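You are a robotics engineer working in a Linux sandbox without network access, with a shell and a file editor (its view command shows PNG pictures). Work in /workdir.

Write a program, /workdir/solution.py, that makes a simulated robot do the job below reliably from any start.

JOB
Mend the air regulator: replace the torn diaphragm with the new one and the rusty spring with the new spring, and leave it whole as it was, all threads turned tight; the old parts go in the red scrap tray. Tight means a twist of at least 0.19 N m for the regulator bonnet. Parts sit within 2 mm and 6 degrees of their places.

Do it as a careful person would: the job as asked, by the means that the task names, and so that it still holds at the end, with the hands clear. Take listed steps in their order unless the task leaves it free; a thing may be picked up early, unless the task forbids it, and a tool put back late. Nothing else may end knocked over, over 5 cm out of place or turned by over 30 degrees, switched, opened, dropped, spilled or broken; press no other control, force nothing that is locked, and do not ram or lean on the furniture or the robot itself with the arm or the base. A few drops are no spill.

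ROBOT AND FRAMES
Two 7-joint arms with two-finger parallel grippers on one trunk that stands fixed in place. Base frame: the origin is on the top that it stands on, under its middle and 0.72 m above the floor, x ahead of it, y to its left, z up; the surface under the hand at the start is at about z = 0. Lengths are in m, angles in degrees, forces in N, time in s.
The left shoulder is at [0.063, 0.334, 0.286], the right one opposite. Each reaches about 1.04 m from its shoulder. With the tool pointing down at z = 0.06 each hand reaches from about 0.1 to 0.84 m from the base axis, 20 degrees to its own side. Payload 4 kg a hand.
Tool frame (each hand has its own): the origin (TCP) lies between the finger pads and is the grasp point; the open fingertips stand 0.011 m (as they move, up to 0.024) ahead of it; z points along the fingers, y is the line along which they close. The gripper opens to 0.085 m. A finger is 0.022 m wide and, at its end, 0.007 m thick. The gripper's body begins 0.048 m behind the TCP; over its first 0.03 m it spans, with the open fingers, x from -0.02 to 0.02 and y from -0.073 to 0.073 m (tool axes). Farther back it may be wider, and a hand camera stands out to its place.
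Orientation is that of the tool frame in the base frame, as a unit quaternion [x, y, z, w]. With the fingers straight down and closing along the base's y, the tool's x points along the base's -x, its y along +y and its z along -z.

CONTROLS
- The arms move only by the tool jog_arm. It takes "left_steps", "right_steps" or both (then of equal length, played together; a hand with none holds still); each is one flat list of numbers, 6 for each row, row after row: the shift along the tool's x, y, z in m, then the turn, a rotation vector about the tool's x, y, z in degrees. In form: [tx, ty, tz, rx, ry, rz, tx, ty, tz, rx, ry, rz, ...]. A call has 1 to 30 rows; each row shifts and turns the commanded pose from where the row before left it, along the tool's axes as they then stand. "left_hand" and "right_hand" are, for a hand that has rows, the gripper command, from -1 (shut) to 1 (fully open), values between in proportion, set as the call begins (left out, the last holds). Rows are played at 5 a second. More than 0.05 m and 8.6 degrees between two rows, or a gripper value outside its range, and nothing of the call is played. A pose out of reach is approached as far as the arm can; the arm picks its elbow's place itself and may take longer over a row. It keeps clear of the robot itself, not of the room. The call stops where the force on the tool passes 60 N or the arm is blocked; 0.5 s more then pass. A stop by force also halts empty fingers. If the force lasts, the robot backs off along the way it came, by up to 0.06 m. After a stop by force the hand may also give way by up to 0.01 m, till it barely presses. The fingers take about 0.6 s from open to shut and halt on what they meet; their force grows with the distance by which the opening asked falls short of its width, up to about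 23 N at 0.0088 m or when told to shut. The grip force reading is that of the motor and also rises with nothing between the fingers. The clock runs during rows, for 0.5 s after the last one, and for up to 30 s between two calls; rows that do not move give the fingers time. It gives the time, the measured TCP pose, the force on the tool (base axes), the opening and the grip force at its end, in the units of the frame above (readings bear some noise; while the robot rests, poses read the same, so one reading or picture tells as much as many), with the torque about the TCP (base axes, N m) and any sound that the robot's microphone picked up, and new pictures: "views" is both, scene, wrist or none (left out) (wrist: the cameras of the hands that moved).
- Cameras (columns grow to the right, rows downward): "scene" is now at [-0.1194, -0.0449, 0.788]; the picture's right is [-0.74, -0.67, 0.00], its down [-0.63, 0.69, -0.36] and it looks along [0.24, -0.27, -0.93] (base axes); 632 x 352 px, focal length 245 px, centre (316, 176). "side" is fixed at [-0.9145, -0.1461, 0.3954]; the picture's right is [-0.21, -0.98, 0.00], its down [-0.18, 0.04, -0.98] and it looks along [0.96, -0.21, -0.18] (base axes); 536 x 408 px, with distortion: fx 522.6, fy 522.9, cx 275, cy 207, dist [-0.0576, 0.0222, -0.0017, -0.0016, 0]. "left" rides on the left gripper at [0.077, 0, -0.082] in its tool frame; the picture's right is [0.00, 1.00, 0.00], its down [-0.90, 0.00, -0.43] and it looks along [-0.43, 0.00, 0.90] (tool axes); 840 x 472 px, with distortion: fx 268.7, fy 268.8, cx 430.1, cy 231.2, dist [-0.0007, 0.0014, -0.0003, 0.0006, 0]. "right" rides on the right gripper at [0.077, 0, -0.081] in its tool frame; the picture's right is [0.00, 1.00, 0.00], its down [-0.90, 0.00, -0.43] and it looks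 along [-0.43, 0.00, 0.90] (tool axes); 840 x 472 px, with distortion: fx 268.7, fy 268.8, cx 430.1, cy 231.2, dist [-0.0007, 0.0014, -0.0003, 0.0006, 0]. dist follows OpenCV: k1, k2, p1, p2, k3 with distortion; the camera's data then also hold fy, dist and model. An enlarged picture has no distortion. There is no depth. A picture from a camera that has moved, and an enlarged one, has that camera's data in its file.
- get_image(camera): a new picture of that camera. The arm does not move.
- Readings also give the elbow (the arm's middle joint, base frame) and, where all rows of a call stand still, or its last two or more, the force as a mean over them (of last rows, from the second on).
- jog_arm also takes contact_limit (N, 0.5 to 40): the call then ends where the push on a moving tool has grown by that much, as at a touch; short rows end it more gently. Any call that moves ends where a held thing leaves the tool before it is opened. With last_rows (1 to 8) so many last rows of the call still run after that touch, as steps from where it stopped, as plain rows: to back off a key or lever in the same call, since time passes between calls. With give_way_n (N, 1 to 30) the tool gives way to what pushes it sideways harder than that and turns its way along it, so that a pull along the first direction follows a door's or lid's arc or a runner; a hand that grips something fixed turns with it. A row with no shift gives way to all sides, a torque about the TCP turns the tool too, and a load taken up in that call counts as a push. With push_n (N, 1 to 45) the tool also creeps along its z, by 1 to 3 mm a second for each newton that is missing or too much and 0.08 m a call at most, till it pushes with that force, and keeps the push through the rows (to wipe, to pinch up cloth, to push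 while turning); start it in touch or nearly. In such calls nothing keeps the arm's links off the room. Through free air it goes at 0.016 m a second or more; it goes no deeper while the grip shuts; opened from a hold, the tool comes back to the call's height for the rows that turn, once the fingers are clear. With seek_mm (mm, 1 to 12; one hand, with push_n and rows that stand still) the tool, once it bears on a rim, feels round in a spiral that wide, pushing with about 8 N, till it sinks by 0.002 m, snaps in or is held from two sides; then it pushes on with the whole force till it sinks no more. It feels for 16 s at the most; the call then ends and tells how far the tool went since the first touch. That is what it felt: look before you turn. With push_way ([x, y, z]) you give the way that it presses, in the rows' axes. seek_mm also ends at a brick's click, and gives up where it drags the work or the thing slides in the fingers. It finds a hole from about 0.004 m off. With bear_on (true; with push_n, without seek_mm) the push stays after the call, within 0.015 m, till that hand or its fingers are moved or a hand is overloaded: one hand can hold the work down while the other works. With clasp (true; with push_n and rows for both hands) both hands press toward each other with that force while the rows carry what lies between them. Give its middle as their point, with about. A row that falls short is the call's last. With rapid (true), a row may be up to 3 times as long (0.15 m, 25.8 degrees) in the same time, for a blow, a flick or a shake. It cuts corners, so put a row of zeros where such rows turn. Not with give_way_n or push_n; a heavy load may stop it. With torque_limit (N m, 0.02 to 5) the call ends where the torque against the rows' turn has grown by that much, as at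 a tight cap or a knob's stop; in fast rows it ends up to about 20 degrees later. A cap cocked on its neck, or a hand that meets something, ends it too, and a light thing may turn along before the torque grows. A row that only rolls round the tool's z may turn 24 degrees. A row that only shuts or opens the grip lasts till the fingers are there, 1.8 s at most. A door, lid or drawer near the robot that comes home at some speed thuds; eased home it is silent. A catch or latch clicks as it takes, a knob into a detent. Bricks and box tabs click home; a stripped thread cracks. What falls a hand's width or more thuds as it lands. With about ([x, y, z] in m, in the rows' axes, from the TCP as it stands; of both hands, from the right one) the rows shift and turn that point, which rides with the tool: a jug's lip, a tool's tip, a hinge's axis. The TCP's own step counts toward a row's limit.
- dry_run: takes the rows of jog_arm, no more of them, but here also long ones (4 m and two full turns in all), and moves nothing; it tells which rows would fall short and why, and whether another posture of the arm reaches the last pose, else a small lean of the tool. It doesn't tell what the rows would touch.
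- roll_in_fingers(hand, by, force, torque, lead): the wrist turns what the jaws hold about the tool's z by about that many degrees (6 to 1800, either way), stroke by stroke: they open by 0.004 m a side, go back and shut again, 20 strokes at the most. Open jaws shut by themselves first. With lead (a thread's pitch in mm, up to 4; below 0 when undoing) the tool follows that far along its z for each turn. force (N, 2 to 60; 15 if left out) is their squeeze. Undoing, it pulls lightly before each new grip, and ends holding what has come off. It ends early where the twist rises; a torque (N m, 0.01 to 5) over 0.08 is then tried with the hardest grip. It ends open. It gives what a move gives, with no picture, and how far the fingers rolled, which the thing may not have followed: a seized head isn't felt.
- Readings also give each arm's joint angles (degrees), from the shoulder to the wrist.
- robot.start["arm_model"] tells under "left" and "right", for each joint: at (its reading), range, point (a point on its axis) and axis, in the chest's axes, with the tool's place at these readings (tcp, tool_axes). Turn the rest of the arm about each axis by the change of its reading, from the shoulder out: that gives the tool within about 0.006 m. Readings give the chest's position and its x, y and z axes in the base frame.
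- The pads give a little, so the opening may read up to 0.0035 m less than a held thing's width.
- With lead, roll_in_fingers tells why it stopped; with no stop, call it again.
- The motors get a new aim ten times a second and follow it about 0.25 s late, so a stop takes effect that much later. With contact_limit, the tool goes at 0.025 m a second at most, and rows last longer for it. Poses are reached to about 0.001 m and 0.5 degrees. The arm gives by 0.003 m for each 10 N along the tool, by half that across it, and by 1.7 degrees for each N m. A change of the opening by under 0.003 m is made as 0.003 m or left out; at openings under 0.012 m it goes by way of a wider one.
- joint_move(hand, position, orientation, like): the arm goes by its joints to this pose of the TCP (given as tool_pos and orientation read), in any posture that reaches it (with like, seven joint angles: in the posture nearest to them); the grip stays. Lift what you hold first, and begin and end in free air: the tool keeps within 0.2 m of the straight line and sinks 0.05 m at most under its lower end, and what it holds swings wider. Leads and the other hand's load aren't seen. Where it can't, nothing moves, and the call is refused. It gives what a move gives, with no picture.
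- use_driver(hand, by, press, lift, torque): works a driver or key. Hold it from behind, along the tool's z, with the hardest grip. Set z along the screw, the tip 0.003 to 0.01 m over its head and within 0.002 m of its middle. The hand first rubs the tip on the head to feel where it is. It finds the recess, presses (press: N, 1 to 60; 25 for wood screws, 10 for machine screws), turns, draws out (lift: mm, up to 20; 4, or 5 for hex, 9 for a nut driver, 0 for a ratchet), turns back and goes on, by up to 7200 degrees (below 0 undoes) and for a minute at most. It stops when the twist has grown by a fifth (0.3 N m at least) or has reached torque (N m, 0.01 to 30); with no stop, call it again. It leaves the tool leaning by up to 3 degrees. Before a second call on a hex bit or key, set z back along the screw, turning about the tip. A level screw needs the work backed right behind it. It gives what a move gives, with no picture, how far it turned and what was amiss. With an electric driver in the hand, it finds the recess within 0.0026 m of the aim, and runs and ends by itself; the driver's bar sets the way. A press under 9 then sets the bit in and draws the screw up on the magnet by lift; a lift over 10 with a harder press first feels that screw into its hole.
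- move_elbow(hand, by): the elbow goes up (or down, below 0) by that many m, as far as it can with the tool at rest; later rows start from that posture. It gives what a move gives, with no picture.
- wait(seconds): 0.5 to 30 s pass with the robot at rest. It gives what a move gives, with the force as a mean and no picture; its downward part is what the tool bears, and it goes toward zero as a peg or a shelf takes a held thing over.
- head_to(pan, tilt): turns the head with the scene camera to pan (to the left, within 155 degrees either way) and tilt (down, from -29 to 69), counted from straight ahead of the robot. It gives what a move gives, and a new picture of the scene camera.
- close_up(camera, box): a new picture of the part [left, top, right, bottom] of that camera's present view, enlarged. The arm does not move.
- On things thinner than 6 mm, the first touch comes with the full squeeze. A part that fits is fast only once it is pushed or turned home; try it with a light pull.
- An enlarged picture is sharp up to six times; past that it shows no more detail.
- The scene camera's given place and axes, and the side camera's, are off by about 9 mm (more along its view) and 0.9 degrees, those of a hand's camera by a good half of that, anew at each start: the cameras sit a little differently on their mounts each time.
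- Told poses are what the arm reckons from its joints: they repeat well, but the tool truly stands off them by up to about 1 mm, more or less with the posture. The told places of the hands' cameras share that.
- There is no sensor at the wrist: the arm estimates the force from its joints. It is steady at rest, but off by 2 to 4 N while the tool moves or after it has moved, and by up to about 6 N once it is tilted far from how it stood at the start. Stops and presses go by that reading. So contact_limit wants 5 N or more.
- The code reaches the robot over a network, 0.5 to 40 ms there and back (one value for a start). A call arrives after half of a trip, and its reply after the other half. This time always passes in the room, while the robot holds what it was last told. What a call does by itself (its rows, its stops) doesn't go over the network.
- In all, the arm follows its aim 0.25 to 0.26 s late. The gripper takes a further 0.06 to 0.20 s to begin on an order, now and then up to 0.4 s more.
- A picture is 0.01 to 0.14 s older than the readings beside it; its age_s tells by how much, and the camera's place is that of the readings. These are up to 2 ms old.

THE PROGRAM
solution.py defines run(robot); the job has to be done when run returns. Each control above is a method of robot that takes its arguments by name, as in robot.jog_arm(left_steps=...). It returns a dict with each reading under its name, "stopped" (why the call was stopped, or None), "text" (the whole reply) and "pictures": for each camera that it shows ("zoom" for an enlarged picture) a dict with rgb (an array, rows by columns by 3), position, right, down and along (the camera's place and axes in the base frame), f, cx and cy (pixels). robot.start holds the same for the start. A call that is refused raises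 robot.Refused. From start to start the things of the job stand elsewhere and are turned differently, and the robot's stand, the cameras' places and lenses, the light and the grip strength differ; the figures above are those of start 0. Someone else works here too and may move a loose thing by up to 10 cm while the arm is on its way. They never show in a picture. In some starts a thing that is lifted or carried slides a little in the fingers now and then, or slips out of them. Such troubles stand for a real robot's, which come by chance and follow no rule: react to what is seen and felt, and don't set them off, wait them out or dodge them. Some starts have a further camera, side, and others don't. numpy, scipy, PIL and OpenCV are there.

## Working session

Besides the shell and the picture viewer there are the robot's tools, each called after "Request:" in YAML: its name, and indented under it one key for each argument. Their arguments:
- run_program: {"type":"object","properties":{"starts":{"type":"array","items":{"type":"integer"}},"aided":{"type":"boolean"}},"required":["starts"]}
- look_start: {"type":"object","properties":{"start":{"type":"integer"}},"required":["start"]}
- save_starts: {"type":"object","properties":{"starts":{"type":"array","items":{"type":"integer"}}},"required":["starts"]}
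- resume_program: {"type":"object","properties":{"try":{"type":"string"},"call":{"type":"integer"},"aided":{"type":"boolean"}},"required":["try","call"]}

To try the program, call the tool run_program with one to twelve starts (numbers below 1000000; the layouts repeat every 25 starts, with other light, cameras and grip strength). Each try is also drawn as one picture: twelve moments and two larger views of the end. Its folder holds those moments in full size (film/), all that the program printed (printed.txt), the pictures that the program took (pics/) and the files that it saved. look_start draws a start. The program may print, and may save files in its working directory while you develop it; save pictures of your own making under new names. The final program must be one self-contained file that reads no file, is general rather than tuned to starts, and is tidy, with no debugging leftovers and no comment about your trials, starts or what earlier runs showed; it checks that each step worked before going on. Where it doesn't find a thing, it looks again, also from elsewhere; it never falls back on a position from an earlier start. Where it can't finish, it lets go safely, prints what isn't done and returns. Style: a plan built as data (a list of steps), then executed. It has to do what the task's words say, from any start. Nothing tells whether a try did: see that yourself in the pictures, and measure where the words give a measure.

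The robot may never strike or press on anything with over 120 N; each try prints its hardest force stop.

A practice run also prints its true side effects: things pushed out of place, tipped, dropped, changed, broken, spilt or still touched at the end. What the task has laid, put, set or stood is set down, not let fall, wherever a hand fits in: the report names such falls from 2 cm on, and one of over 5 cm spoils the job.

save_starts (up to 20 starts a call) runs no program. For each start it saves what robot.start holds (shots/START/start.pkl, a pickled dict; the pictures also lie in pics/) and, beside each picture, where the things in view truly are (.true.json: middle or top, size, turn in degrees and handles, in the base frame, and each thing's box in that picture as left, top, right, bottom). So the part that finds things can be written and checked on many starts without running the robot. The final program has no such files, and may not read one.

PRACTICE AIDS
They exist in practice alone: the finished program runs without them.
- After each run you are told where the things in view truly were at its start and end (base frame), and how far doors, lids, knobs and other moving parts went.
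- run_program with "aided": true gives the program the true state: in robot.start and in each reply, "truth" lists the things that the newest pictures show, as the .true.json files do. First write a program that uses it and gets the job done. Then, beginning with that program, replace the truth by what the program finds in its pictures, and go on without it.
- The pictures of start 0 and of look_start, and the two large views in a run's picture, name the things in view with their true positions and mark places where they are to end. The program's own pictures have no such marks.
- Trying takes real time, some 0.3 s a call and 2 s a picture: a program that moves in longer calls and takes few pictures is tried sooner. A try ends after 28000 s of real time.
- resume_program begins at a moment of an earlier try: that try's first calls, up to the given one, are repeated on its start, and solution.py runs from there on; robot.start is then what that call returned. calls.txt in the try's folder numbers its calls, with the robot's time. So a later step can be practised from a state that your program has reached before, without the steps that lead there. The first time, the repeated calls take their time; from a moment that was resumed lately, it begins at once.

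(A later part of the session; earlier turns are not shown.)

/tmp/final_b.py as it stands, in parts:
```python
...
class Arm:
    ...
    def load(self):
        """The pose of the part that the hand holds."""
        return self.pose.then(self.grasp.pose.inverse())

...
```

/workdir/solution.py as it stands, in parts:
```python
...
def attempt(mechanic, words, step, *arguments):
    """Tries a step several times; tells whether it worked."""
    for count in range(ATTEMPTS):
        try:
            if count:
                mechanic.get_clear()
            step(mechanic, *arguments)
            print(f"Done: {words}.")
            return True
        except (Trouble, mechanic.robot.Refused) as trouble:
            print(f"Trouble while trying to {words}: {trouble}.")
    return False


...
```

```bash
cd /workdir; cat src/00_head.py src/50_arm.py
```

```text
"""Mend the air regulator: swap its torn diaphragm and rusty spring for the new ones.

The head camera maps the bench. Each hand camera is calibrated on its own fingers and then measures
parts and seats by their outlines. Every move is first rehearsed on a ball model of the robot.
Lengths are in metres, angles in degrees unless they are rotation vectors.
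"""
from dataclasses import dataclass
from functools import cached_property
from typing import Callable, NamedTuple

import cv2
import numpy as np
from scipy.sparse.csgraph import dijkstra
from scipy.spatial import ConvexHull
from scipy.spatial.distance import cdist
from scipy.spatial.transform import Rotation

FULL_OPENING = 0.085
TRAY_SIZE = (0.13, 0.17, 0.03)
TRAY_FLOOR = 0.004
LEAFLET_SIZE = (0.42, 0.153, 0.263)
BOARD_SIZE = (0.17, 0.11, 0.012)
# The block, its fittings and the gauge: how far each lies along the board's y, and its size.
REGULATOR_BOXES = ((-0.006, (0.056, 0.056, 0.056)), (-0.006, (0.142, 0.024, 0.047)), (0.03, (0.042, 0.05, 0.054)))
THREAD_PITCH = 0.0015
THREAD_TURN = 1080
STROKE = 96
SWEEPS = (STROKE, -STROKE, 60, -60)
APPROACH_GAP = 0.01
SWING_SPEED = 19.0
BARRED = 1000.0
ALL_ROUND = range(0, 360, 10)


class Trouble(Exception):
    """A step went wrong; it may be tried again after a fresh look."""
# --------------------------------------------------------------------------- the arms

class Arm:
    """One arm with its hand and camera. `aim` is the commanded pose, `pose` the measured one."""

    def __init__(self, robot, hand):
        self.robot, self.hand = robot, hand
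        self.chain = Chain(robot.start, hand)
        self.held, self.grasp, self.shut = None, None, False
        self.note(robot.start)
        self.home, self.aim, self.dead_ends = self.q, self.pose, []
        self.lens = robot.start["pictures"][hand]
        self.camera = self.pose.inverse().then(told_pose(self.lens))

    def note(self, reply):
        """Takes in the readings of a reply; tells why the call was stopped, if it was."""
        position, orientation, angles, self.width = (reply[f"{self.hand}_{name}"] for name in (
            "tool_pos", "orientation", "joint angles", "width"))
        self.pose, self.q = Pose(np.array(position), Rotation.from_quat(orientation).as_matrix()), np.array(angles)
        if self.held and ("held thing" in str(reply["stopped"]) or not self.spans(self.grasp)):
            self.aim = self.pose
            raise Trouble(f"the {self.held.name} slipped in the fingers")
        return reply["stopped"]

    def in_tool(self):
        """The balls of the hand and, after them, of what it holds."""
        balls = hand_balls(self.width)
        return np.vstack([balls, self.held.shape.balls(self.grasp.pose.inverse())]) if self.held else balls

    def balls(self, q):
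        return self.chain.balls(q, self.in_tool())

    def follow(self, path, count, **limits):
        """Plays a path, a function from 0..1 to poses, in so many rows; tells whether something stopped the tool."""
        rows = []
        for goal in zip(*path(np.linspace(0, 1, count + 1)[1:])):
            way = self.aim.inverse().then(Pose(*goal))
            row = np.r_[way.pos.round(4), Rotation.from_matrix(way.rot).as_rotvec(degrees=True).round(2)]
            self.aim = self.aim.changed(np.r_[row[:3], np.radians(row[3:])])
            rows += row.tolist()
        stopped = self.note(self.robot.jog_arm(**{f"{self.hand}_steps": rows}, **limits))
        if stopped and "contact_limit" not in limits:
            self.aim = self.pose
        elif stopped:
            poses = path(np.linspace(0, 1, 500))
            self.aim = poses.at((norm(poses.pos - self.pose.pos) + 0.03 * norm(poses.rot - self.pose.rot).sum(1)).argmin())
        if norm(self.aim.pos - self.pose.pos) > 0.008:
            self.aim = self.pose
            raise Trouble(f"the {self.hand} arm did not follow")
        return bool(stopped)

    def glide(self, goal, step=0.01, **limits):
        start = self.aim
        shift, rotvec = goal.pos - start.pos, Rotation.from_matrix(start.rot.T @ goal.rot).as_rotvec()
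        count = int(np.clip(np.ceil(max(norm(shift) / step, norm(rotvec) / 0.1)), 1, 30))
        return self.follow(lambda t: Pose(start.pos + shift * t[:, None], start.rot @ turn(rotvec * t[:, None])), count, **limits)

    def twist(self, axis, degrees, rise=0.0, step=8.0, **limits):
        """Turns the tool about an upright axis, anticlockwise as seen from above."""
        start = Pose(self.aim.pos - axis, self.aim.rot)
        return self.follow(lambda t: Pose(axis + UP * rise * t[:, None], about_z(degrees * t)).then(start),
                           int(np.clip(np.ceil(abs(degrees) / step), 1, 30)), **limits)

    def swing(self, q, goal=None):
        """By the joints to a posture, or to the pose that this posture stands for; in halves if the whole is refused."""
        aim = goal or self.chain.pose(q)
        try:
            stopped = self.note(self.robot.joint_move(hand=self.hand, position=aim.pos.tolist(), like=q.tolist(),
                                                      orientation=Rotation.from_matrix(aim.rot).as_quat().tolist()))
        except self.robot.Refused:
            if abs(q - self.q).max() < 10:
                raise
            self.swing((self.q + q) / 2)
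            return self.swing(q, goal)
        self.aim = self.pose if stopped else aim
        if stopped:
            raise Trouble(f"the {self.hand} arm was stopped on its way")

    def feel_home(self):
        """Presses down and feels round in a small spiral until the held part sinks."""
        self.note(self.robot.jog_arm(**{f"{self.hand}_steps": [0] * 60}, push_n=8, seek_mm=3, push_way=(-self.pose.rot[2]).tolist()))
        self.aim = self.pose

    def open_to(self, width):
        self.held, self.shut = None, width == 0
        self.note(self.robot.jog_arm(**{f"{self.hand}_steps": [0] * 6, f"{self.hand}_hand": 2 * width / FULL_OPENING - 1}))

    def settle(self):
        self.note(self.robot.wait(seconds=0.5))

    def load(self):
        """The pose of the part that the hand holds."""
        return self.pose.then(self.grasp.pose.inverse())

    def spans(self, grasp):
        return abs(self.width - grasp.width) < 0.003

    def hides(self, eye, points):
        return behind_solid(self.pose.inner(eye), self.pose.inner(points), lambda p: finger_distance(p, self.width) < 0)

    def view(self, pose):
        return View(self.lens, pose.then(self.camera))

    def glance(self):
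        return Picture(self.robot.get_image(camera=self.hand)["pictures"][self.hand], self.pose.then(self.camera))

    def close_up(self, points):
        box = self.view(self.pose).box_around(points)
        return Picture(self.robot.close_up(camera=self.hand, box=box)["pictures"]["zoom"], self.pose.then(self.camera))

    def calibrate(self):
        """Learns from the look of its own fingers how the camera truly sits on the hand."""
        self.open_to(0.05)
        self.settle()
        edges, spread = finger_edges(self.width), spread_of([0.005, 0.005, 0.007], (0.35, 0.35), 0.35)
        picture = self.close_up(self.pose.outer(grid((-0.02, 0.025), (-0.05, 0.05), (-0.03, 0.035))))
        change, support = fit_edges(picture, edges, self.pose, spread, 30000)
        self.camera = Pose(np.zeros(3)).changed(change).inverse().then(self.camera)
        return support


class Site(NamedTuple):
    """Where a hand is wanted with a part."""
    part: Part
    spots: list                 # poses of the part to choose from
    ignore: set                 # what the hand may come close to there
    costs: np.ndarray = 0.0     # how unwelcome each spot (row) is at each yaw (column)
    yaws: tuple = ALL_ROUND     # by how much a spot may be turned about the vertical
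    sweeps: tuple = (0,)        # by one of these angles the hand has to be free to turn there
    slack: float = 0.0          # the part may be let go this far above the spot
    shove: float = 0.0          # the hand has to be free to go this far along the spot's x


class Station(NamedTuple):
    """A way for an arm to work at a site; it is free if its mark is above zero. The posture hovers over the spot."""
    mark: float
    arm: Arm
    grasp: Grasp
    site: Site
    spot: Pose
    sweep: float
    posture: np.ndarray


class Room:
    """Where everything has been seen to stand, and which moves that leaves free."""

    def __init__(self, arms):
        self.arms, self.places = arms, {}
        self.bench = self.walls = None
        self.random = np.random.default_rng(0)
        balls = np.vstack([arm.balls(arm.q) for arm in arms])
        self.known_free = balls[:, :3] + circle(balls[:, 3] + 0.04, 0, 8)

    def bound(self, bench):
        """The arms are kept over the bench and within the space that they took up at the start."""
        self.bench = ConvexHull(bench[:, :2])
        self.walls = ConvexHull(np.vstack([bench, *self.known_free])[:, :2])

    def robot_balls(self):
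        return np.vstack([MAST] + [arm.balls(arm.q) for arm in self.arms])

    def distance(self, points, ignore=()):
        """How far points lie outside the room left for the things."""
        return np.min([points[..., 2] * 0 + 1] + [thing.distance(pose.inner(points)) - thing.margin
                                                  for thing, pose in self.places.items() if thing not in ignore], axis=0)

    def clearance(self, points, part):
        """How far points lie from the other things, the robot and the bench's edge."""
        robot = self.robot_balls()
        to_robot = (cdist(points.reshape(-1, 3), robot[:, :3]) - robot[:, 3]).min(1).reshape(points.shape[:-1])
        return np.min([self.distance(points, {part}), to_robot, depth_inside(self.bench, points)], axis=0)

    def spare(self, arm, q, in_tool, ignore=()):
        """For each posture and moving ball, its distance from anything it must not touch; the other arm is at home."""
        balls = arm.chain.balls(q, in_tool)
        link = np.r_[arm.chain.link, np.full(len(in_tool), 7)]
        centres, radii = balls[:, link > 1, :3], balls[0, link > 1, 3]
        robot = np.vstack([MAST] + [other.balls(other.home) for other in self.arms if other is not arm])
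        to_robot = (cdist(centres.reshape(-1, 3), robot[:, :3]) - robot[:, 3]).min(1).reshape(centres.shape[:2])
        own = balls[:, None, link < 3]
        to_own = np.where(link[link > 1, None] > link[link < 3] + 2, norm(centres[:, :, None] - own[..., :3]) - own[..., 3], 1)
        return np.min([np.minimum(to_robot, to_own.min(2)) - 0.01, centres[..., 2], depth_inside(self.walls, centres),
                       self.distance(centres, ignore)], axis=0) - radii

    def stations(self, arm, grasp, site):
        """The marks, spots, sweeps and postures of all the ways for an arm to come down on a site with a grasp."""
        which, yaws, sweeps = grid(np.arange(len(site.spots)), site.yaws, site.sweeps).T
        pos, rot = Pose(*map(np.array, zip(*site.spots))).at(which)
        spots, hover = Pose(pos, about_z(yaws) @ rot), site.part.shape.hover
        postures, reached = arm.chain.posture(spots.then(grasp.pose).raised(hover))
        marks = np.where(reached, np.minimum(arm.chain.spare_angle(postures) / 15, 1), -9)
        in_tool, q = hand_balls(grasp.width + APPROACH_GAP), postures.copy()
        work = [(0, i / 8) for i in range(1, 9) if sweeps.any() or site.shove]
        for height, done in [(hover, 0), (hover / 2, 0), (site.slack, 0)] + work:
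            free = np.flatnonzero(marks > 0)
            if len(free):
                goal = spots.at(free).spun(done * sweeps[free]).then(Pose(vec(done * site.shove, 0))).then(grasp.pose).raised(height)
                for _ in range(3):
                    q[free], error = arm.chain.step(q[free], goal)
                spare = self.spare(arm, q[free], in_tool, site.ignore | {site.part} if done else site.ignore)
                spare[:, -FINGER_BALLS:] = 5 * spare[:, -FINGER_BALLS:] + 0.01
                marks[free] = np.min([marks[free], spare.min(1) / 0.02, arm.chain.spare_angle(q[free]) / 15, 2 - error / 1e-3], axis=0)
        costs = np.broadcast_to(site.costs, (len(site.spots), len(site.yaws))).repeat(len(site.sweeps))
        costs = (costs + (abs(sweeps).max() - abs(sweeps)) / 20 + abs(postures - arm.q).max(1) / 1000
                 + sum(abs(postures - q)[:, :6].max(1) < 40 for q in arm.dead_ends))
        return np.maximum(marks, 0) * np.exp(-costs), spots, sweeps, postures

    def station(self, arm, grasp, site):
        marks, spots, sweeps, postures = self.stations(arm, grasp, site)
        best = marks.argmax()
        return Station(marks[best], arm, grasp, site, spots.at(best), sweeps[best], postures[best])

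    def lookouts(self, arm, middle, count):
        """Free postures with the hand well above the bench around a point."""
        x, y, z, yaw, lean = self.random.uniform((-0.25, -0.3, 0.13, 0, -35), (0.3, 0.3, 0.45, 360, 35), (count, 5)).T
        q, reached = arm.chain.posture(Pose(vec(x + middle[0], y + middle[1], z), tool_frame(yaw, lean)))
        q = q[reached & (arm.chain.spare_angle(q) > 0)]
        return q[self.spare(arm, q, arm.in_tool()).min(1) > 0.025]

    def lookout(self, points, weights, ignore):
        """The arm and posture whose camera sees most of the points, and how well it sees each."""
        options = []
        for arm in self.arms:
            other = np.vstack([MAST] + [other.balls(other.home) for other in self.arms if other is not arm])
            postures = np.vstack([arm.q, self.lookouts(arm, np.average(points, 0, weights), 300)])
            for q, pose, balls in zip(postures, zip(*arm.chain.pose(postures)), arm.balls(postures)):
                view = arm.view(Pose(*pose))
                eye = view.camera.pos
                quality = (view.shows(points, 30) * np.clip((unit(eye - points)[:, 2] - 0.55) / 0.3, 0, 1)
                           * np.clip((0.6 - norm(eye - points)) / 0.2, 0, 1))
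                if quality @ weights > 0.3 * max([mark for mark, *_ in options], default=0):
                    seen = np.flatnonzero(quality)
                    quality[seen] *= ~(behind_balls(eye, points[seen], np.vstack([other, balls]))
                                       | behind_solid(eye, points[seen], lambda p: self.distance(p[:, ::3], ignore) < 0, 0.004))
                    options.append((quality @ weights * (1 if (q == arm.q).all() else 0.9 - abs(q - arm.q).max() / 2000), arm, q, quality))
        if not options:
            raise Trouble("no hand can bring its camera near enough")
        return max(options, key=lambda option: option[0])[1:]

    def choose_homes(self):
        """Takes each arm to a posture to wait in, easy to get to and far from where the other one has to reach."""
        for arm, other in (self.arms, self.arms[::-1]):
            goals = np.array([at_height(pose.pos, 0) for thing, pose in self.places.items() if thing is not LEAFLET])
            work = np.vstack([*np.linspace(goals, goals + 0.45 * UP, 6), *np.linspace(goals + 0.45 * UP, other.chain.shoulder, 6)])
            postures = np.vstack([arm.home, self.lookouts(arm, arm.chain.shoulder + vec(0.25, 0), 1500)])
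            centres = arm.balls(postures)[:, np.count_nonzero(arm.chain.link < 2):, :3]
            gaps = cdist(centres.reshape(-1, 3), work).min(1).reshape(len(postures), -1)
            crowding = np.exp(-gaps / 0.08).sum(1) + np.exp(-self.spare(arm, postures, arm.in_tool()).min(1) / 0.04) * 5
            ranked = postures[(crowding + abs(postures - arm.q).max(1) / 300).argsort()]
            self.travel(arm, next((q for q in ranked if self.toll(arm, arm.home, q, 0.002) < BARRED), arm.home))
            arm.home = arm.q

    def toll(self, arm, start, end, least):
        """What a swing costs beyond its time: much if it is barred, a little where it passes close to things."""
        q = np.linspace(start, end, int(abs(end - start)[:6].max() + abs(end - start)[6] / 4) + 2)
        if self.spare(arm, q[::8], arm.in_tool()).min() < least:
            return BARRED
        spare, tool = self.spare(arm, q, arm.in_tool()).min(1), arm.chain.pose(q).pos
        strays = norm(tool - np.linspace(tool[0], tool[-1], len(q))).max() > 0.15 or tool[:, 2].min() < tool[[0, -1], 2].min() - 0.035
        return BARRED if strays or spare.min() < least else 30 * np.maximum(0.025 - spare, 0).sum()

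    def route(self, arm, start, goal):
        """The postures, if any, through which the arm can swing: quickly, with room to spare, and low when it carries."""
        ends = lifted = np.array([start, goal])
        poses = arm.chain.pose(ends)
        near = [*(ends + self.random.normal(size=(40, 1, 7)) * [8, 8, 5, 10, 15, 15, 25])]
        for height in np.arange(0.04, 0.21, 0.04):
            for _ in range(3):
                lifted, _ = arm.chain.step(lifted, poses.raised(height))
            near.append(lifted)
        near = np.vstack(near)
        near = near[(arm.chain.spare_angle(near) > -3) & (self.spare(arm, near, arm.in_tool()).min(1) > 0.005)]
        nodes = np.vstack([ends, near, self.lookouts(arm, poses.pos.mean(0), 500)])
        least = min(self.spare(arm, ends, arm.in_tool()).min() - 0.001, 0.002)
        fall = arm.chain.pose(nodes).pos[:, 2] * bool(arm.held)
        costs = cdist(nodes, nodes, "chebyshev") / SWING_SPEED * (1 + 10 * (fall ** 2 + fall[:, None] ** 2)) + 1.5
        checked, best = {}, (BARRED, [])
        for count in range(2000):
            lengths, before = dijkstra(costs, indices=0, return_predecessors=True)
            if lengths[1] >= best[0] * (1 - count / 400 * (best[0] < BARRED)):
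                break
            path = [1]
            while path[0]:
                path.insert(0, before[path[0]])
            legs = list(zip(path, path[1:]))
            for leg in set(legs) - checked.keys():
                checked[leg] = self.toll(arm, *nodes[[*leg]], least)
                costs[leg] += checked[leg]
            best = min(best, (sum(costs[leg] for leg in legs), list(nodes[path[1:]])), key=lambda route: route[0])
        return best[1]

    def go(self, arm, posture, pose=None):
        """Swings to a posture, by way of home if there is no shorter way."""
        if not pose and abs(arm.q - posture).max() < 2:
            return
        for stops in ([arm.q, posture], [arm.q, arm.home, posture]):
            routes = [self.route(arm, *ends) for ends in zip(stops, stops[1:])]
            if all(routes):
                for q in sum(routes, [])[:-1]:
                    arm.swing(q)
                return arm.swing(posture, pose)
        arm.dead_ends.append(posture)
        raise Trouble(f"the {arm.hand} arm has no free way")

    def park(self, arm):
        self.go(arm, arm.home)
        arm.home = arm.q

    def travel(self, arm, posture, pose=None):
        """Sends the other arm home and this one to a posture."""
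        self.park(next(other for other in self.arms if other is not arm))
        self.go(arm, posture, pose)
```

```bash
cd /workdir; awk '$2>400 && $2<525' runs/050_start2012/calls.txt | tr '\n' ';' ; echo
python3 - <<'E'
import json,glob,os
for n in (263,266,267,269,277,278,285,292,298,299,300,308,309,316,323,329,330):
    p=f'runs/050_start2012/pics/{n}_zoom.json'
    d=json.load(open(p)); print(n,{k:(v if not isinstance(v,list) else [round(x,3) for x in v]) for k,v in d.items() if k in('position','along','f','time_s','time','age_s')})
E
```

```text
235 402.8 s jog_arm;236 403.9 s jog_arm;237 405.4 s jog_arm;238 406.5 s wait;239 406.5 s close_up;240 408.4 s close_up;241 409.8 s jog_arm;242 420.3 s joint_move;243 424.9 s joint_move;244 427.8 s joint_move;245 428.8 s wait;246 428.8 s close_up;247 430.0 s jog_arm;248 432.3 s jog_arm;249 433.4 s jog_arm;250 435.1 s jog_arm;251 437.3 s jog_arm;252 438.3 s wait;253 438.3 s close_up;254 443.1 s joint_move;255 450.4 s joint_move;256 451.9 s joint_move;257 452.9 s wait;258 453.0 s close_up;259 453.6 s close_up;260 453.9 s close_up;261 456.2 s jog_arm;262 458.2 s jog_arm;263 458.9 s jog_arm;264 462.1 s jog_arm;265 463.0 s jog_arm;266 464.6 s jog_arm;267 465.6 s wait;268 465.6 s close_up;269 466.0 s close_up;270 467.4 s jog_arm;271 473.0 s joint_move;272 474.1 s joint_move;273 476.7 s joint_move;274 477.7 s wait;275 477.7 s close_up;276 479.0 s jog_arm;277 481.9 s jog_arm;278 483.5 s jog_arm;279 485.3 s jog_arm;280 488.2 s jog_arm;281 489.2 s wait;282 489.2 s close_up;283 491.4 s joint_move;284 492.4 s wait;285 493.6 s jog_arm;286 494.3 s get_image;287 494.4 s close_up;288 494.9 s close_up;289 498.8 s close_up;290 502.8 s close_up;291 509.9 s joint_move;292 510.0 s get_image;293 510.1 s close_up;294 510.6 s close_up;295 514.9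 s close_up;296 519.3 s close_up;297 523.8 s close_up;
263 {'position': [0.264, -0.056, 0.169], 'along': [-0.428, 0.001, -0.904], 'f': 1025.8, 'age_s': 0.025}
266 {'position': [0.109, -0.136, 0.234], 'along': [-0.457, 0.002, -0.889], 'f': 1020.8, 'age_s': 0.039}
267 {'position': [0.109, -0.136, 0.234], 'along': [-0.457, 0.002, -0.889], 'f': 1433.7, 'age_s': 0.056}
269 {'position': [0.109, -0.136, 0.234], 'along': [-0.457, 0.002, -0.889], 'f': 1534.7, 'age_s': 0.037}
277 {'position': [0.107, -0.136, 0.234], 'along': [-0.445, 0.009, -0.896], 'f': 1611.9, 'age_s': 0.034}
278 {'position': [0.107, -0.136, 0.234], 'along': [-0.445, 0.009, -0.896], 'f': 1419.3, 'age_s': 0.047}
285 {'position': [-0.2, -0.537, 0.132], 'along': [0.455, 0.547, -0.703], 'f': 1611.9, 'age_s': 0.038}
292 {'position': [-0.2, -0.537, 0.132], 'along': [0.46, 0.547, -0.699], 'f': 1296.5, 'age_s': 0.05}
298 {'position': [0.064, -0.037, 0.227], 'along': [-0.241, -0.672, -0.701], 'f': 1287.8, 'age_s': 0.047}
299 {'position': [0.064, -0.037, 0.227], 'along': [-0.241, -0.672, -0.701], 'f': 1446.9, 'age_s': 0.04}
300 {'position': [0.064, -0.037, 0.227], 'along': [-0.241, -0.672, -0.701], 'f': 1612.8, 'age_s': 0.042}
308 {'position': [0.064, -0.037, 0.227], 'along': [-0.24, -0.667, -0.705], 'f': 1611.9, 'age_s': 0.025}
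309 {'position': [0.064, -0.037, 0.227], 'along': [-0.24, -0.667, -0.705], 'f': 1456.1, 'age_s': 0.033}
316 {'position': [0.104, -0.137, 0.21], 'along': [0.373, -0.216, -0.902], 'f': 910.0, 'age_s': 0.04}
323 {'position': [0.103, -0.136, 0.21], 'along': [0.373, -0.216, -0.902], 'f': 572.9, 'age_s': 0.049}
329 {'position': [-0.017, -0.094, 0.3], 'along': [0.341, -0.286, -0.895], 'f': 1040.1, 'age_s': 0.051}
330 {'position': [-0.017, -0.094, 0.3], 'along': [0.341, -0.286, -0.895], 'f': 1212.6, 'age_s': 0.043}
```

```bash
cd /workdir; python3 - <<'E'
from PIL import Image, ImageDraw
ns=['298_zoom','299_zoom','300_zoom','308_zoom','309_zoom','316_zoom','323_zoom','328_left','329_zoom','330_zoom','334_left','342_left']
W,H=420,300
im=Image.new('RGB',(W*4,H*3))
for i,n in enumerate(ns):
    a=Image.open(f'runs/050_start2012/pics/{n}.png').convert('RGB'); a.thumbnail((W,H))
    ImageDraw.Draw(a).text((4,4),n,fill=(255,255,0))
    im.paste(a,((i%4)*W,(i//4)*H))
im.save('/tmp/m2012.png')
E
```

```text
(no output)
```

View /tmp/m2012.png

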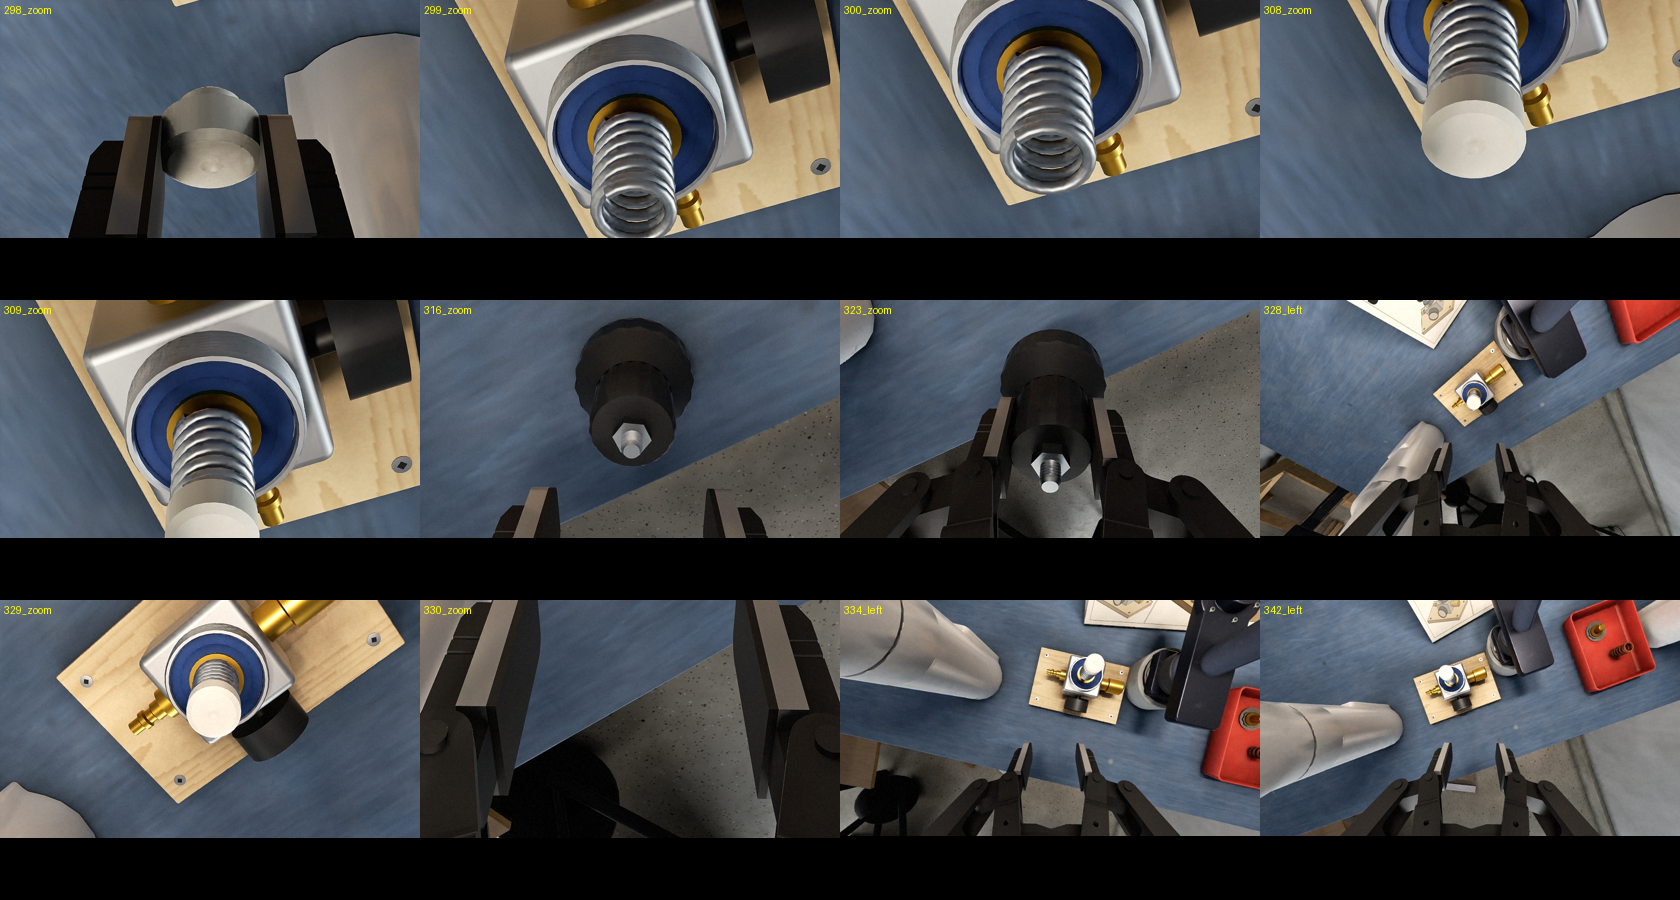

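```bash
cd /workdir; for d in runs/0[2-5]*_start*; do if grep -q "slipped" $d/printed.txt 2>/dev/null; then inj=$(grep -c -i -E "dropper|def drop|DROP" $d/solution.py); echo "$d inj=$inj $(grep -c '^Done' $d/printed.txt) $(grep slipped $d/printed.txt | sed 's/Trouble while trying to //' | cut -c1-90 | tr '\n' '|') $(grep -c '^Not done' $d/printed.txt)"; fi; done; ls runs | wc -l; ls dev
```

```text
runs/023_start9 inj=0 17 screw the bonnet on tight: the regulator bonnet slipped from the fingers.| 0
runs/028_start30 inj=0 9 lay the spring button aside: the spring button slipped in the fingers.| 1
runs/028_start32 inj=0 17 unscrew the bonnet: the regulator bonnet slipped in the fingers.|screw the bonnet on tight: the regulator bonnet slipped in the fingers.| 0
runs/028_start33 inj=0 17 put the spring button back: the spring button slipped in the fingers.| 0
runs/031_start30 inj=0 18 scrap the torn diaphragm: the torn diaphragm slipped in the fingers.| 0
runs/031_start38 inj=0 11 lay the spring button aside: the spring button slipped in the fingers.| 1
runs/031_start42 inj=0 18 lay the bonnet aside: the regulator bonnet slipped in the fingers.| 0
runs/032_start11 inj=10 18 lay the bonnet aside: the regulator bonnet slipped in the fingers.|scrap the torn diaphragm: the torn diaphragm slipped in the fingers.|fit the new diaphragm: the new diaphragm slipped in the fingers.|put the bonnet back: the regulator bonnet slipped in the fingers.| 0
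runs/032_start16 inj=10 14 lay the spring button aside: the spring button slipped in the fingers.|scrap the rusty spring: the rusty spring slipped in the fingers.|scrap the torn diaphragm: the torn diaphragm slipped in the fingers.|fit the new diaphragm: the new diaphragm slipped in the fingers.| 1
runs/032_start22 inj=10 14 lay the spring button aside: the spring button slipped in the fingers.|scrap the rusty spring: the rusty spring slipped in the fingers.|fit the new diaphragm: the new diaphragm slipped in the fingers.| 1
runs/032_start24 inj=10 11 lay the spring button aside: the spring button slipped in the fingers.| 1
runs/032_start3 inj=10 16 lay the bonnet aside: the regulator bonnet slipped in the fingers.|lay the spring button aside: the spring button slipped in the fingers.|scrap the torn diaphragm: the torn diaphragm slipped in the fingers.|fit the new diaphragm: the new diaphragm slipped in the fingers.| 1
runs/032_start5 inj=10 10 lay the bonnet aside: the regulator bonnet slipped in the fingers.| 1
runs/033_start1 inj=13 16 lay the spring button aside: the spring button slipped in the fingers.| 1
runs/033_start10 inj=13 18 lay the spring button aside: the spring button slipped in the fingers.| 0
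runs/033_start2 inj=13 18 fit the new spring: the new spring slipped in the fingers.| 0
runs/033_start4 inj=13 18 lay the spring button aside: the spring button slipped in the fingers.|fit the new spring: the new spring slipped in the fingers.| 0
runs/033_start6 inj=13 15 lay the spring button aside: the spring button slipped in the fingers.| 1
runs/033_start7 inj=13 16 lay the spring button aside: the spring button slipped in the fingers.|put the spring button back: the spring button slipped in the fingers.| 1
runs/033_start8 inj=13 18 unscrew the bonnet: the regulator bonnet slipped in the fingers.|lay the spring button aside: the spring button slipped in the fingers.| 0
runs/033_start9 inj=13 16 lay the spring button aside: the spring button slipped in the fingers.| 1
runs/034_start1 inj=13 18 unscrew the bonnet: the regulator bonnet slipped in the fingers.|fit the new diaphragm: the new diaphragm slipped in the fingers.| 0
runs/034_start12 inj=13 18 lay the spring button aside: the spring button slipped in the fingers.|put the spring button back: the spring button slipped in the fingers.| 0
runs/034_start13 inj=13 18 fit the new diaphragm: the new diaphragm slipped in the fingers.| 0
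runs/034_start17 inj=13 18 fit the new diaphragm: the new diaphragm slipped in the fingers.| 0
runs/034_start20 inj=13 18 fit the new spring: the new spring slipped in the fingers.| 0
runs/034_start24 inj=13 18 fit the new spring: the new spring slipped in the fingers.|fit the new spring: the new spring slipped in the fingers.| 0
runs/034_start6 inj=13 18 fit the new spring: the new spring slipped in the fingers.| 0
runs/034_start7 inj=13 18 unscrew the bonnet: the regulator bonnet slipped in the fingers.|lay the spring button aside: the spring button slipped in the fingers.|put the spring button back: the spring button slipped in the fingers.|put the spring button back: the spring button slipped in the fingers.|put the spring button back: the spring button slipped in the fingers.| 0
runs/035_start49 inj=0 18 unscrew the bonnet: the regulator bonnet slipped in the fingers.| 0
runs/035_start50 inj=0 18 unscrew the bonnet: the regulator bonnet slipped in the fingers.|unscrew the bonnet: the regulator bonnet slipped in the fingers.| 0
runs/035_start60 inj=0 18 put the spring button back: the spring button slipped in the fingers.|put the bonnet back: the regulator bonnet slipped in the fingers.| 0
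runs/035_start71 inj=0 18 put the bonnet back: the regulator bonnet slipped in the fingers.| 0
runs/040_start52 inj=0 16 lay the spring button aside: the spring button slipped in the fingers.| 1
runs/040_start59 inj=0 18 put the bonnet back: the regulator bonnet slipped in the fingers.|put the bonnet back: the regulator bonnet slipped in the fingers.| 0
runs/042_start2003 inj=0 17 unscrew the bonnet: the regulator bonnet slipped in the fingers.| 1
runs/042_start2006 inj=0 18 scrap the rusty spring: the rusty spring slipped in the fingers.|fit the new spring: the new spring slipped in the fingers.| 0
runs/042_start2009 inj=0 18 lay the spring button aside: the spring button slipped in the fingers.|scrap the rusty spring: the rusty spring slipped in the fingers.| 0
runs/042_start2010 inj=0 18 scrap the torn diaphragm: the torn diaphragm slipped in the fingers.| 0
runs/042_start2011 inj=0 18 unscrew the bonnet: the regulator bonnet slipped in the fingers.| 0
runs/047_start51 inj=0 18 unscrew the bonnet: the regulator bonnet slipped in the fingers.|put the spring button back: the spring button slipped in the fingers.| 0
runs/048_start13 inj=13 14 fit the new diaphragm: the new diaphragm slipped in the fingers.| 1
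runs/048_start17 inj=13 18 fit the new diaphragm: the new diaphragm slipped in the fingers.| 0
runs/048_start2003 inj=13 18 lay the spring button aside: the spring button slipped in the fingers.| 0
runs/048_start22 inj=13 17 lay the bonnet aside: the regulator bonnet slipped in the fingers.| 1
runs/048_start24 inj=13 18 scrap the torn diaphragm: the torn diaphragm slipped in the fingers.|fit the new spring: the new spring slipped in the fingers.| 0
runs/048_start4 inj=13 18 lay the bonnet aside: the regulator bonnet slipped in the fingers.| 0
runs/048_start7 inj=13 16 unscrew the bonnet: the regulator bonnet slipped in the fingers.|lay the spring button aside: the spring button slipped in the fingers.| 1
runs/048_start9 inj=13 18 fit the new diaphragm: the new diaphragm slipped in the fingers.| 0
runs/049_start13 inj=13 18 unscrew the bonnet: the regulator bonnet slipped in the fingers.|fit the new diaphragm: the new diaphragm slipped in the fingers.|put the spring button back: the spring button slipped in the fingers.| 0
runs/049_start2003 inj=13 16 lay the spring button aside: the spring button slipped in the fingers.| 1
runs/049_start22 inj=13 17 lay the bonnet aside: the regulator bonnet slipped in the fingers.| 1
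runs/049_start24 inj=13 18 lay the bonnet aside: the regulator bonnet slipped in the fingers.| 0
runs/049_start4 inj=13 18 lay the bonnet aside: the regulator bonnet slipped in the fingers.|fit the new spring: the new spring slipped in the fingers.|fit the new spring: the new spring slipped in the fingers.|fit the new spring: the new spring slipped in the fingers.| 0
runs/049_start7 inj=13 18 lay the spring button aside: the spring button slipped in the fingers.| 0
runs/050_start2012 inj=0 17 put the bonnet back: the regulator bonnet slipped in the fingers.| 1
174
brief.sh
common.py
dropper.py
dropper1.py
e1.py
e10.py
e11.py
e12.py
e2.py
e3.py
e4.py
e5.py
e6.py
e7.py
e8.py
e9.py
edge.py
fake.py
grid.py
gv.py
kin.py
lib0.py
lib1.py
logger.py
mont.py
mv.py
shover.py
story.sh
sum.sh
t_bench.py
t_bench2.py
t_bench3.py
t_btn.py
t_coil.py
t_diag.py
t_fing.py
t_fing2.py
t_fing3.py
t_held.py
t_hough.py
t_map.py
t_mc0.py
t_mc1.py
t_mc2.py
t_mc3.py
t_mc4.py
t_mc5.py
t_meas.py
t_meas2.py
t_model.py
t_parts.py
t_plan.py
t_prof.py
t_ref.py
t_rel.py
t_rest.py
t_side.py
t_state.py
t_survey.py
t_var.py
truth.py
views.py
vis0.py
x_ref.py
x_seek.py
x_tight.py
```

```bash
cd /workdir; cat src/20_parts.py; cat src/40_survey.py
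```

```text
# --------------------------------------------------------------------------- the things

TOP_LEANS = {0: 1.0, 10: 0.95, 20: 0.85, 30: 0.7, 40: 0.5, -10: 0.7, -20: 0.5, -30: 0.35}
SIDE_LEANS = {45: 1.0, 55: 0.8, 35: 0.9, 25: 0.8, 10: 0.8, 0: 0.8, -15: 0.7, -30: 0.6, -45: 0.5}


class Grasp(NamedTuple):
    """The tool's pose in a part's frame, the width between the fingers there, and how well this grasp is liked."""
    pose: Pose
    width: float
    liking: float = 1.0


def shoves(back):
    """The ways to set the shut fingers on a level, so far behind a thing that is to be pushed along x; they need no gap."""
    for yaw, lean, aside in grid(range(0, 360, 45), (0, 25, 45, -25), (0, 0.008, -0.008)):
        rot = tool_frame(yaw, lean)
        tip = vec(-back, aside, 0.004 + 0.011 * abs(rot[2, 0]))
        yield Grasp(Pose(tip - rot[:, 2] * tip_reach(0), rot), -APPROACH_GAP, 0.3 if aside else 1.0)


@dataclass(frozen=True, eq=False)
class Shape:
    """A turned part. Its frame has the origin in the middle of its foot and z along its axis."""
    profile: tuple          # corners (radius, height) from the foot up
    seat: float             # height of its foot in the regulator
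    entry: float = 0.0      # this far above its seat it can first touch something
    hover: float = 0.05     # it is lifted this far before it is carried
    width: float = 0.0      # between the fingers when it is held from above
    tip: float = 0.0        # the fingers then reach down to this height on it
    pinch: float = 0.0      # and the middle of the pads crosses its axis at this height
    rests: tuple = (0,)     # the tilts at which it can lie
    teeter: float = 18.0    # let go at this tilt, it rights itself
    waist: float = 0.0      # where it is held when it lies
    girth: float = 0.0      # between the fingers there
    stubby: bool = False    # it is short and stiff enough to be held by its ends
    spins = (0.0,)
    spin_spread = 0.0

    @cached_property
    def radius(self):
        return max(r for r, _ in self.profile)

    @cached_property
    def height(self):
        return max(z for _, z in self.profile)

    @cached_property
    def middle(self):
        """The height of the middle of its outline."""
        points = grid(np.linspace(0, self.radius, 30), [0], np.linspace(0, self.height, 30))
        return points[self.encloses(points), 2].mean()

    def lying(self, tilt):
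        """Its pose on a level, tipped towards x, with its middle over the origin."""
        rot = about_y(tilt)
        return Pose(-vec(rot[0, 2] * self.middle, 0, min(0, *(rot[2] @ vec(r, 0, z) for r, z in self.profile))), rot)

    def rest_of(self, pose):
        return min(self.rests, key=lambda rest: abs(rest - tilt_of(pose)))

    def settled(self, pose):
        """The pose with the same waist and the nearest tilt of rest."""
        rest, axis = self.rest_of(pose), pose.rot[:, 2]
        rot = about_z(np.degrees(np.arctan2(axis[1], axis[0])) if rest % 180 else heading(pose)) @ about_y(rest)
        return Pose(pose.pos + (axis - rot[:, 2]) * self.waist, rot)

    def nudged(self, pose, yaw, roll):
        """A lying pose turned a little about the waist and rolled, as the closing fingers would leave it."""
        waist = pose.outer(UP * self.waist)
        return Pose(waist, about_z(yaw)).then(Pose(pose.pos - waist, pose.rot)).spun(roll)

    def grasps(self, rest, aside=0.0):
        """The ways to hold it as it rests, with the pads so far off centre."""
        return self.side_grasps(rest, aside) if rest else self.top_grasps(aside)

    def top_grasps(self, aside):
        for lean, liking in TOP_LEANS.items():
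            rot = tool_frame(0, lean)
            past_axis = (self.pinch - self.tip - 0.011 * abs(rot[2, 0])) / -rot[2, 2]
            yield Grasp(Pose(vec(aside, 0, self.pinch) + rot[:, 2] * (past_axis - tip_reach(self.width)), rot), self.width, liking)

    def side_grasps(self, rest, aside):
        """As it lies, with the pads just clear of the ground: round its waist or, if it is stubby, by its ends."""
        lying = self.lying(rest)
        ways = [(180, -1, self.waist, self.girth, 1.0), (0, 1, self.waist, self.girth, 0.8)]
        if self.stubby and rest % 180:
            ways += [(yaw, 1, self.height / 2, self.height, 0.1) for yaw in (90, 270)]
        for yaw, sense, along, width, share in ways:
            for lean, liking in SIDE_LEANS.items():
                rot = tool_frame(yaw, sense * lean)
                tip = lying.outer(UP * along) + rot[:, 2] * 0.008 + about_z(yaw)[:, 0] * aside
                tip = at_height(tip, max(tip[2], 0.002 + 0.011 * abs(rot[2, 0])))
                yield Grasp(lying.inverse().then(Pose(tip - rot[:, 2] * tip_reach(width), rot)), width, liking * share)

    def encloses(self, p):
        radius, z = norm(p[..., :2]) + 0.0002, p[..., 2]
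        return sum(((low <= z) != (high <= z)) & (radius < first + (z - low) * (second - first) / (high - low))
                   for (first, low), (second, high) in zip(self.profile, self.profile[1:]) if low != high) % 2 == 1

    def bounds(self, slack):
        return circle(np.full(2, self.radius + slack), np.array([-slack, self.height + slack]), 12).reshape(-1, 3)

    def balls(self, pose):
        """Balls round its foot and at its top."""
        centres = np.vstack([circle(self.radius - 0.003, 0.006, 10), UP * (self.height - 0.006)])
        return np.column_stack([pose.outer(centres), np.full(len(centres), 0.008)])

    def edges(self, eye):
        """Points and directions of the rims and flanks that are seen from the eye."""
        points = [circle(radius, z, min(int(radius * 4400), 48)) for radius, z in self.profile]
        tangents = [unit(np.cross(UP, rim)) for rim in points]
        for (radius, low), (above, high) in zip(self.profile, self.profile[1:]):
            if radius == above < norm(eye[:2]):
                flanks = np.arctan2(eye[1], eye[0]) + np.arccos(radius / norm(eye[:2])) * np.array([[-1], [1]])
                points.append(vec(radius * np.cos(flanks), radius * np.sin(flanks),
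                                  np.arange(min(low, high) + 0.001, max(low, high), 0.002)).reshape(-1, 3))
                tangents.append(UP + 0 * points[-1])
        points, tangents = np.vstack(points), np.vstack(tangents)
        seen = ~behind_solid(eye, points, self.encloses)
        return points[seen], tangents[seen]


class Coil(Shape):
    """A spring of seven turns of wire. The end turns are traced more densely, as the others look all alike."""
    spins = tuple(range(0, 360, 45))
    spin_spread = 0.25

    def edges(self, eye):
        wire, turns = 0.00153, np.interp(np.arange(331), (0, 60, 240, 330), (0, 1, 6, 7))
        angles, radius = 2 * np.pi * turns, self.radius - wire
        middle = vec(radius * np.cos(angles), radius * np.sin(angles),
                     np.interp(turns, (0, 1, 6, 7), (0.0017, 0.0042, self.height - 0.0042, self.height - 0.0017)))
        tangents = unit(np.gradient(middle, axis=0))
        aside = unit(np.cross(tangents, middle - eye)) * wire
        points, tangents = np.vstack([middle + aside, middle - aside]), np.vstack([tangents, tangents])
        seen = ~behind_balls(eye, points, np.column_stack([middle, np.full(len(middle), 0.93 * wire)]))
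        return points[seen], tangents[seen]


@dataclass(frozen=True, eq=False)
class Part:
    name: str
    shape: Shape
    margin = 0.002

    def distance(self, p):
        return outside(norm(p[..., :2]) - self.shape.radius, p[..., 2] - self.shape.height, -p[..., 2])


@dataclass(frozen=True, eq=False)
class Fixture:
    """A larger thing that stays where it is: its solid, the room to leave it, and the outline it is known by."""
    name: str
    distance: Callable
    margin: float
    outline: Callable


def tray_distance(p):
    length, width, _ = TRAY_SIZE
    return outside(box_distance(p, *TRAY_SIZE), np.minimum(length / 2 - abs(p[..., 0]), width / 2 - abs(p[..., 1])) - 0.005)


def regulator_distance(p):
    return np.min([box_distance(p - vec(0, y), *size) for y, size in ((0, BOARD_SIZE), *REGULATOR_BOXES)], axis=0)


def leaflet_distance(p):
    """It leans back on a prop. Its place is known only roughly, so it is taken as somewhat larger."""
    length, depth, height = LEAFLET_SIZE
    face = (p[..., 2] * (depth - 0.02) - (p[..., 1] + depth / 2) * height) / np.hypot(depth - 0.02, height)
    return outside(abs(p[..., 0]) - length / 2 - 0.01, np.maximum(face, outside(p[..., 1] - depth / 2 - 0.052, p[..., 2] - height - 0.004)))


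def leaflet_outline(grow):
    length, depth, height = LEAFLET_SIZE
    return apply(turn(vec(np.arctan2(height, depth), 0)), rectangle(length, np.hypot(depth, height), 0, grow)) + UP * height / 2


TRAY = Fixture("red scrap tray", tray_distance, 0.002, lambda grow: rectangle(*TRAY_SIZE, grow))
REGULATOR = Fixture("regulator", regulator_distance, 0.002, lambda grow: rectangle(*BOARD_SIZE, grow))
LEAFLET = Fixture("leaflet", leaflet_distance, 0.008, leaflet_outline)
FLOORS = {REGULATOR: BOARD_SIZE, TRAY: (*TRAY_SIZE[:2], TRAY_FLOOR)}


def millimetres(*corners):
    return tuple((radius / 1000, height / 1000) for radius, height in corners)


DIAPHRAGM = Shape(millimetres((21.8, 0), (22, 2), (17.5, 3), (13, 2), (13, 4), (7, 4), (7, 16.5), (5.5, 18)),
                  seat=0.063, entry=0.006, width=0.014, tip=0.0065, pinch=0.022, rests=(0, 136, 180), teeter=58, waist=0.0015, girth=0.044)
SPRING = Coil(millimetres((10.8, 0), (10.8, 34)),
              seat=0.067, entry=0.015, width=0.0212, tip=0.014, pinch=0.03, rests=(0, 90), waist=0.017, girth=0.0212, stubby=True)

TORN_DIAPHRAGM = Part("torn diaphragm", DIAPHRAGM)
NEW_DIAPHRAGM = Part("new diaphragm", DIAPHRAGM)
RUSTY_SPRING = Part("rusty spring", SPRING)
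NEW_SPRING = Part("new spring", SPRING)
NECK = Part("regulator's neck", Shape(
    millimetres((25.1, 0), (25.1, 11), (24.3, 12), (22.9, 12), (22.4, 11), (22.4, 7), (4, 7), (4, 4)), seat=0.056))
BUTTON = Part("spring button", Shape(
    millimetres((7.2, 0.5), (7.2, 6), (11.1, 6), (11.1, 14.5), (9, 16), (2.5, 16)),
    seat=0.095, entry=0.007, width=0.0221, tip=0.007, pinch=0.018, rests=(0, 57, 90, 180), waist=0.0105, girth=0.0221, stubby=True))
BONNET = Part("regulator bonnet", Shape(
    millimetres((28.7, 0), (28.7, 14), (17.3, 27.5), (17.3, 58), (16, 60), (7, 60), (7, 65), (4, 65), (4, 73), (3, 74)),
    seat=0.057, entry=0.008, hover=0.072, width=0.0343, tip=0.033, pinch=0.05, rests=(0, 104.5), teeter=28, waist=0.046, girth=0.0343))
# --------------------------------------------------------------------------- finding things on the bench

def bare_bench(picture, unseen):
    """The pixels that surely show the bench's top; a patch that is only faintly blue may be something on the floor."""
    smooth = cv2.morphologyEx(picture.levels[..., 0], cv2.MORPH_GRADIENT, np.ones((3, 3), np.uint8)) < 0.2
    mask = (picture.foreign < 0.2) & smooth & ~unseen & (norm(picture.ground) < 1.0)
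    mask = cv2.morphologyEx(mask.astype(np.uint8), cv2.MORPH_OPEN, np.ones((5, 5), np.uint8))
    count, labels = cv2.connectedComponents(mask)
    near = np.bincount(labels[(picture.foreign == 0) & (norm(picture.ground) < 0.65)], minlength=count) > 200
    blue = np.bincount(labels.ravel(), picture.blueness.ravel() + 0.09) > 0
    return (near & blue)[labels] & (mask > 0)


def fit_outline(picture, likeness, outline, bands, least):
    """The pose on the bench at which an outline encloses what is like the thing (1) and not what is unlike it (-1).

    None unless the inner bands, taken together, are at least that much like it.
    """
    pixels = np.argwhere(likeness > 0.9)[:, ::-1]
    if len(pixels) < 100:
        return None
    likeness = likeness.astype(np.float32)
    inner = np.vstack([outline(-band) for band in bands])
    outer = np.vstack([outline(band) for band in bands[:2]])
    rim = outline(0)
    tangents = unit(np.roll(rim, -4, 0) - rim)

    def marks(guesses, thinning):
        pos, rot = at_height(guesses, 0)[:, None], about_z(guesses[:, 2]).swapaxes(1, 2)
        within, around = (sample(likeness, picture.project(pos + p[::thinning] @ rot)) for p in (inner, outer))
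        edge = picture.contrast(*picture.across(pos + rim[::thinning] @ rot, tangents[::thinning] @ rot), 2.0)
        return (within + 2 * np.minimum(within, 0)).mean(1), np.maximum(-around, -0.3).mean(1), edge.mean(1)

    def score(guesses, thinning):
        return np.array([1, 1, 3]) @ marks(guesses, thinning)

    random = np.random.default_rng(0)
    spots = picture.lift(random.choice(pixels, 12000), random.choice(rim[:, 2:], 12000))
    guesses = np.column_stack([spots[:, :2], random.uniform(-180, 180, 12000)])
    jitter = random.normal(size=(300, 3)) * [0.015, 0.015, 12]
    ranked = guesses[np.argsort(-score(guesses, 5))[:400]]
    alike = cdist(ranked * [1, 1, 0.001], ranked * [1, 1, 0.001]) < 0.03
    fits = [evolve(score, guess + jitter, [1] * 10, 15, 120) for guess in ranked[~np.tril(alike, -1).any(1)][:10]]
    best, _ = max(fits, key=lambda fit: fit[1])
    within, around, edge = marks(best[None], 1)
    return Pose(at_height(best, 0), about_z(best[2])) if within > least and around > 0.1 else None


def find_tray(picture, unseen):
    return fit_outline(picture, np.clip((picture.redness - 0.6) / 0.3, -1, 1) * ~unseen, TRAY.outline, (0.004, 0.014, 0.035), 0.15)


def find_board(picture, unseen):
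    return fit_outline(picture, (2 * picture.foreign - 1) * ~unseen, REGULATOR.outline, (0.004, 0.012, 0.025), 0.3)


def find_leaflet(picture, unseen):
    return fit_outline(picture, (2 * picture.foreign - 1) * ~unseen, LEAFLET.outline, (0.01, 0.025, 0.06, 0.11), 0.1)


def blobs(picture, mask):
    """The middles of the patches of a mask that have about the size of a part."""
    mask = cv2.morphologyEx(mask.astype(np.uint8), cv2.MORPH_OPEN, np.ones((3, 3), np.uint8))
    _, _, stats, middles = cv2.connectedComponentsWithStats(mask)
    scale = picture.scale(picture.lift(middles))
    return middles[(stats[:, cv2.CC_STAT_AREA] > (0.011 * scale) ** 2) & (stats[:, 2:4].max(1) < 0.13 * scale)]
```

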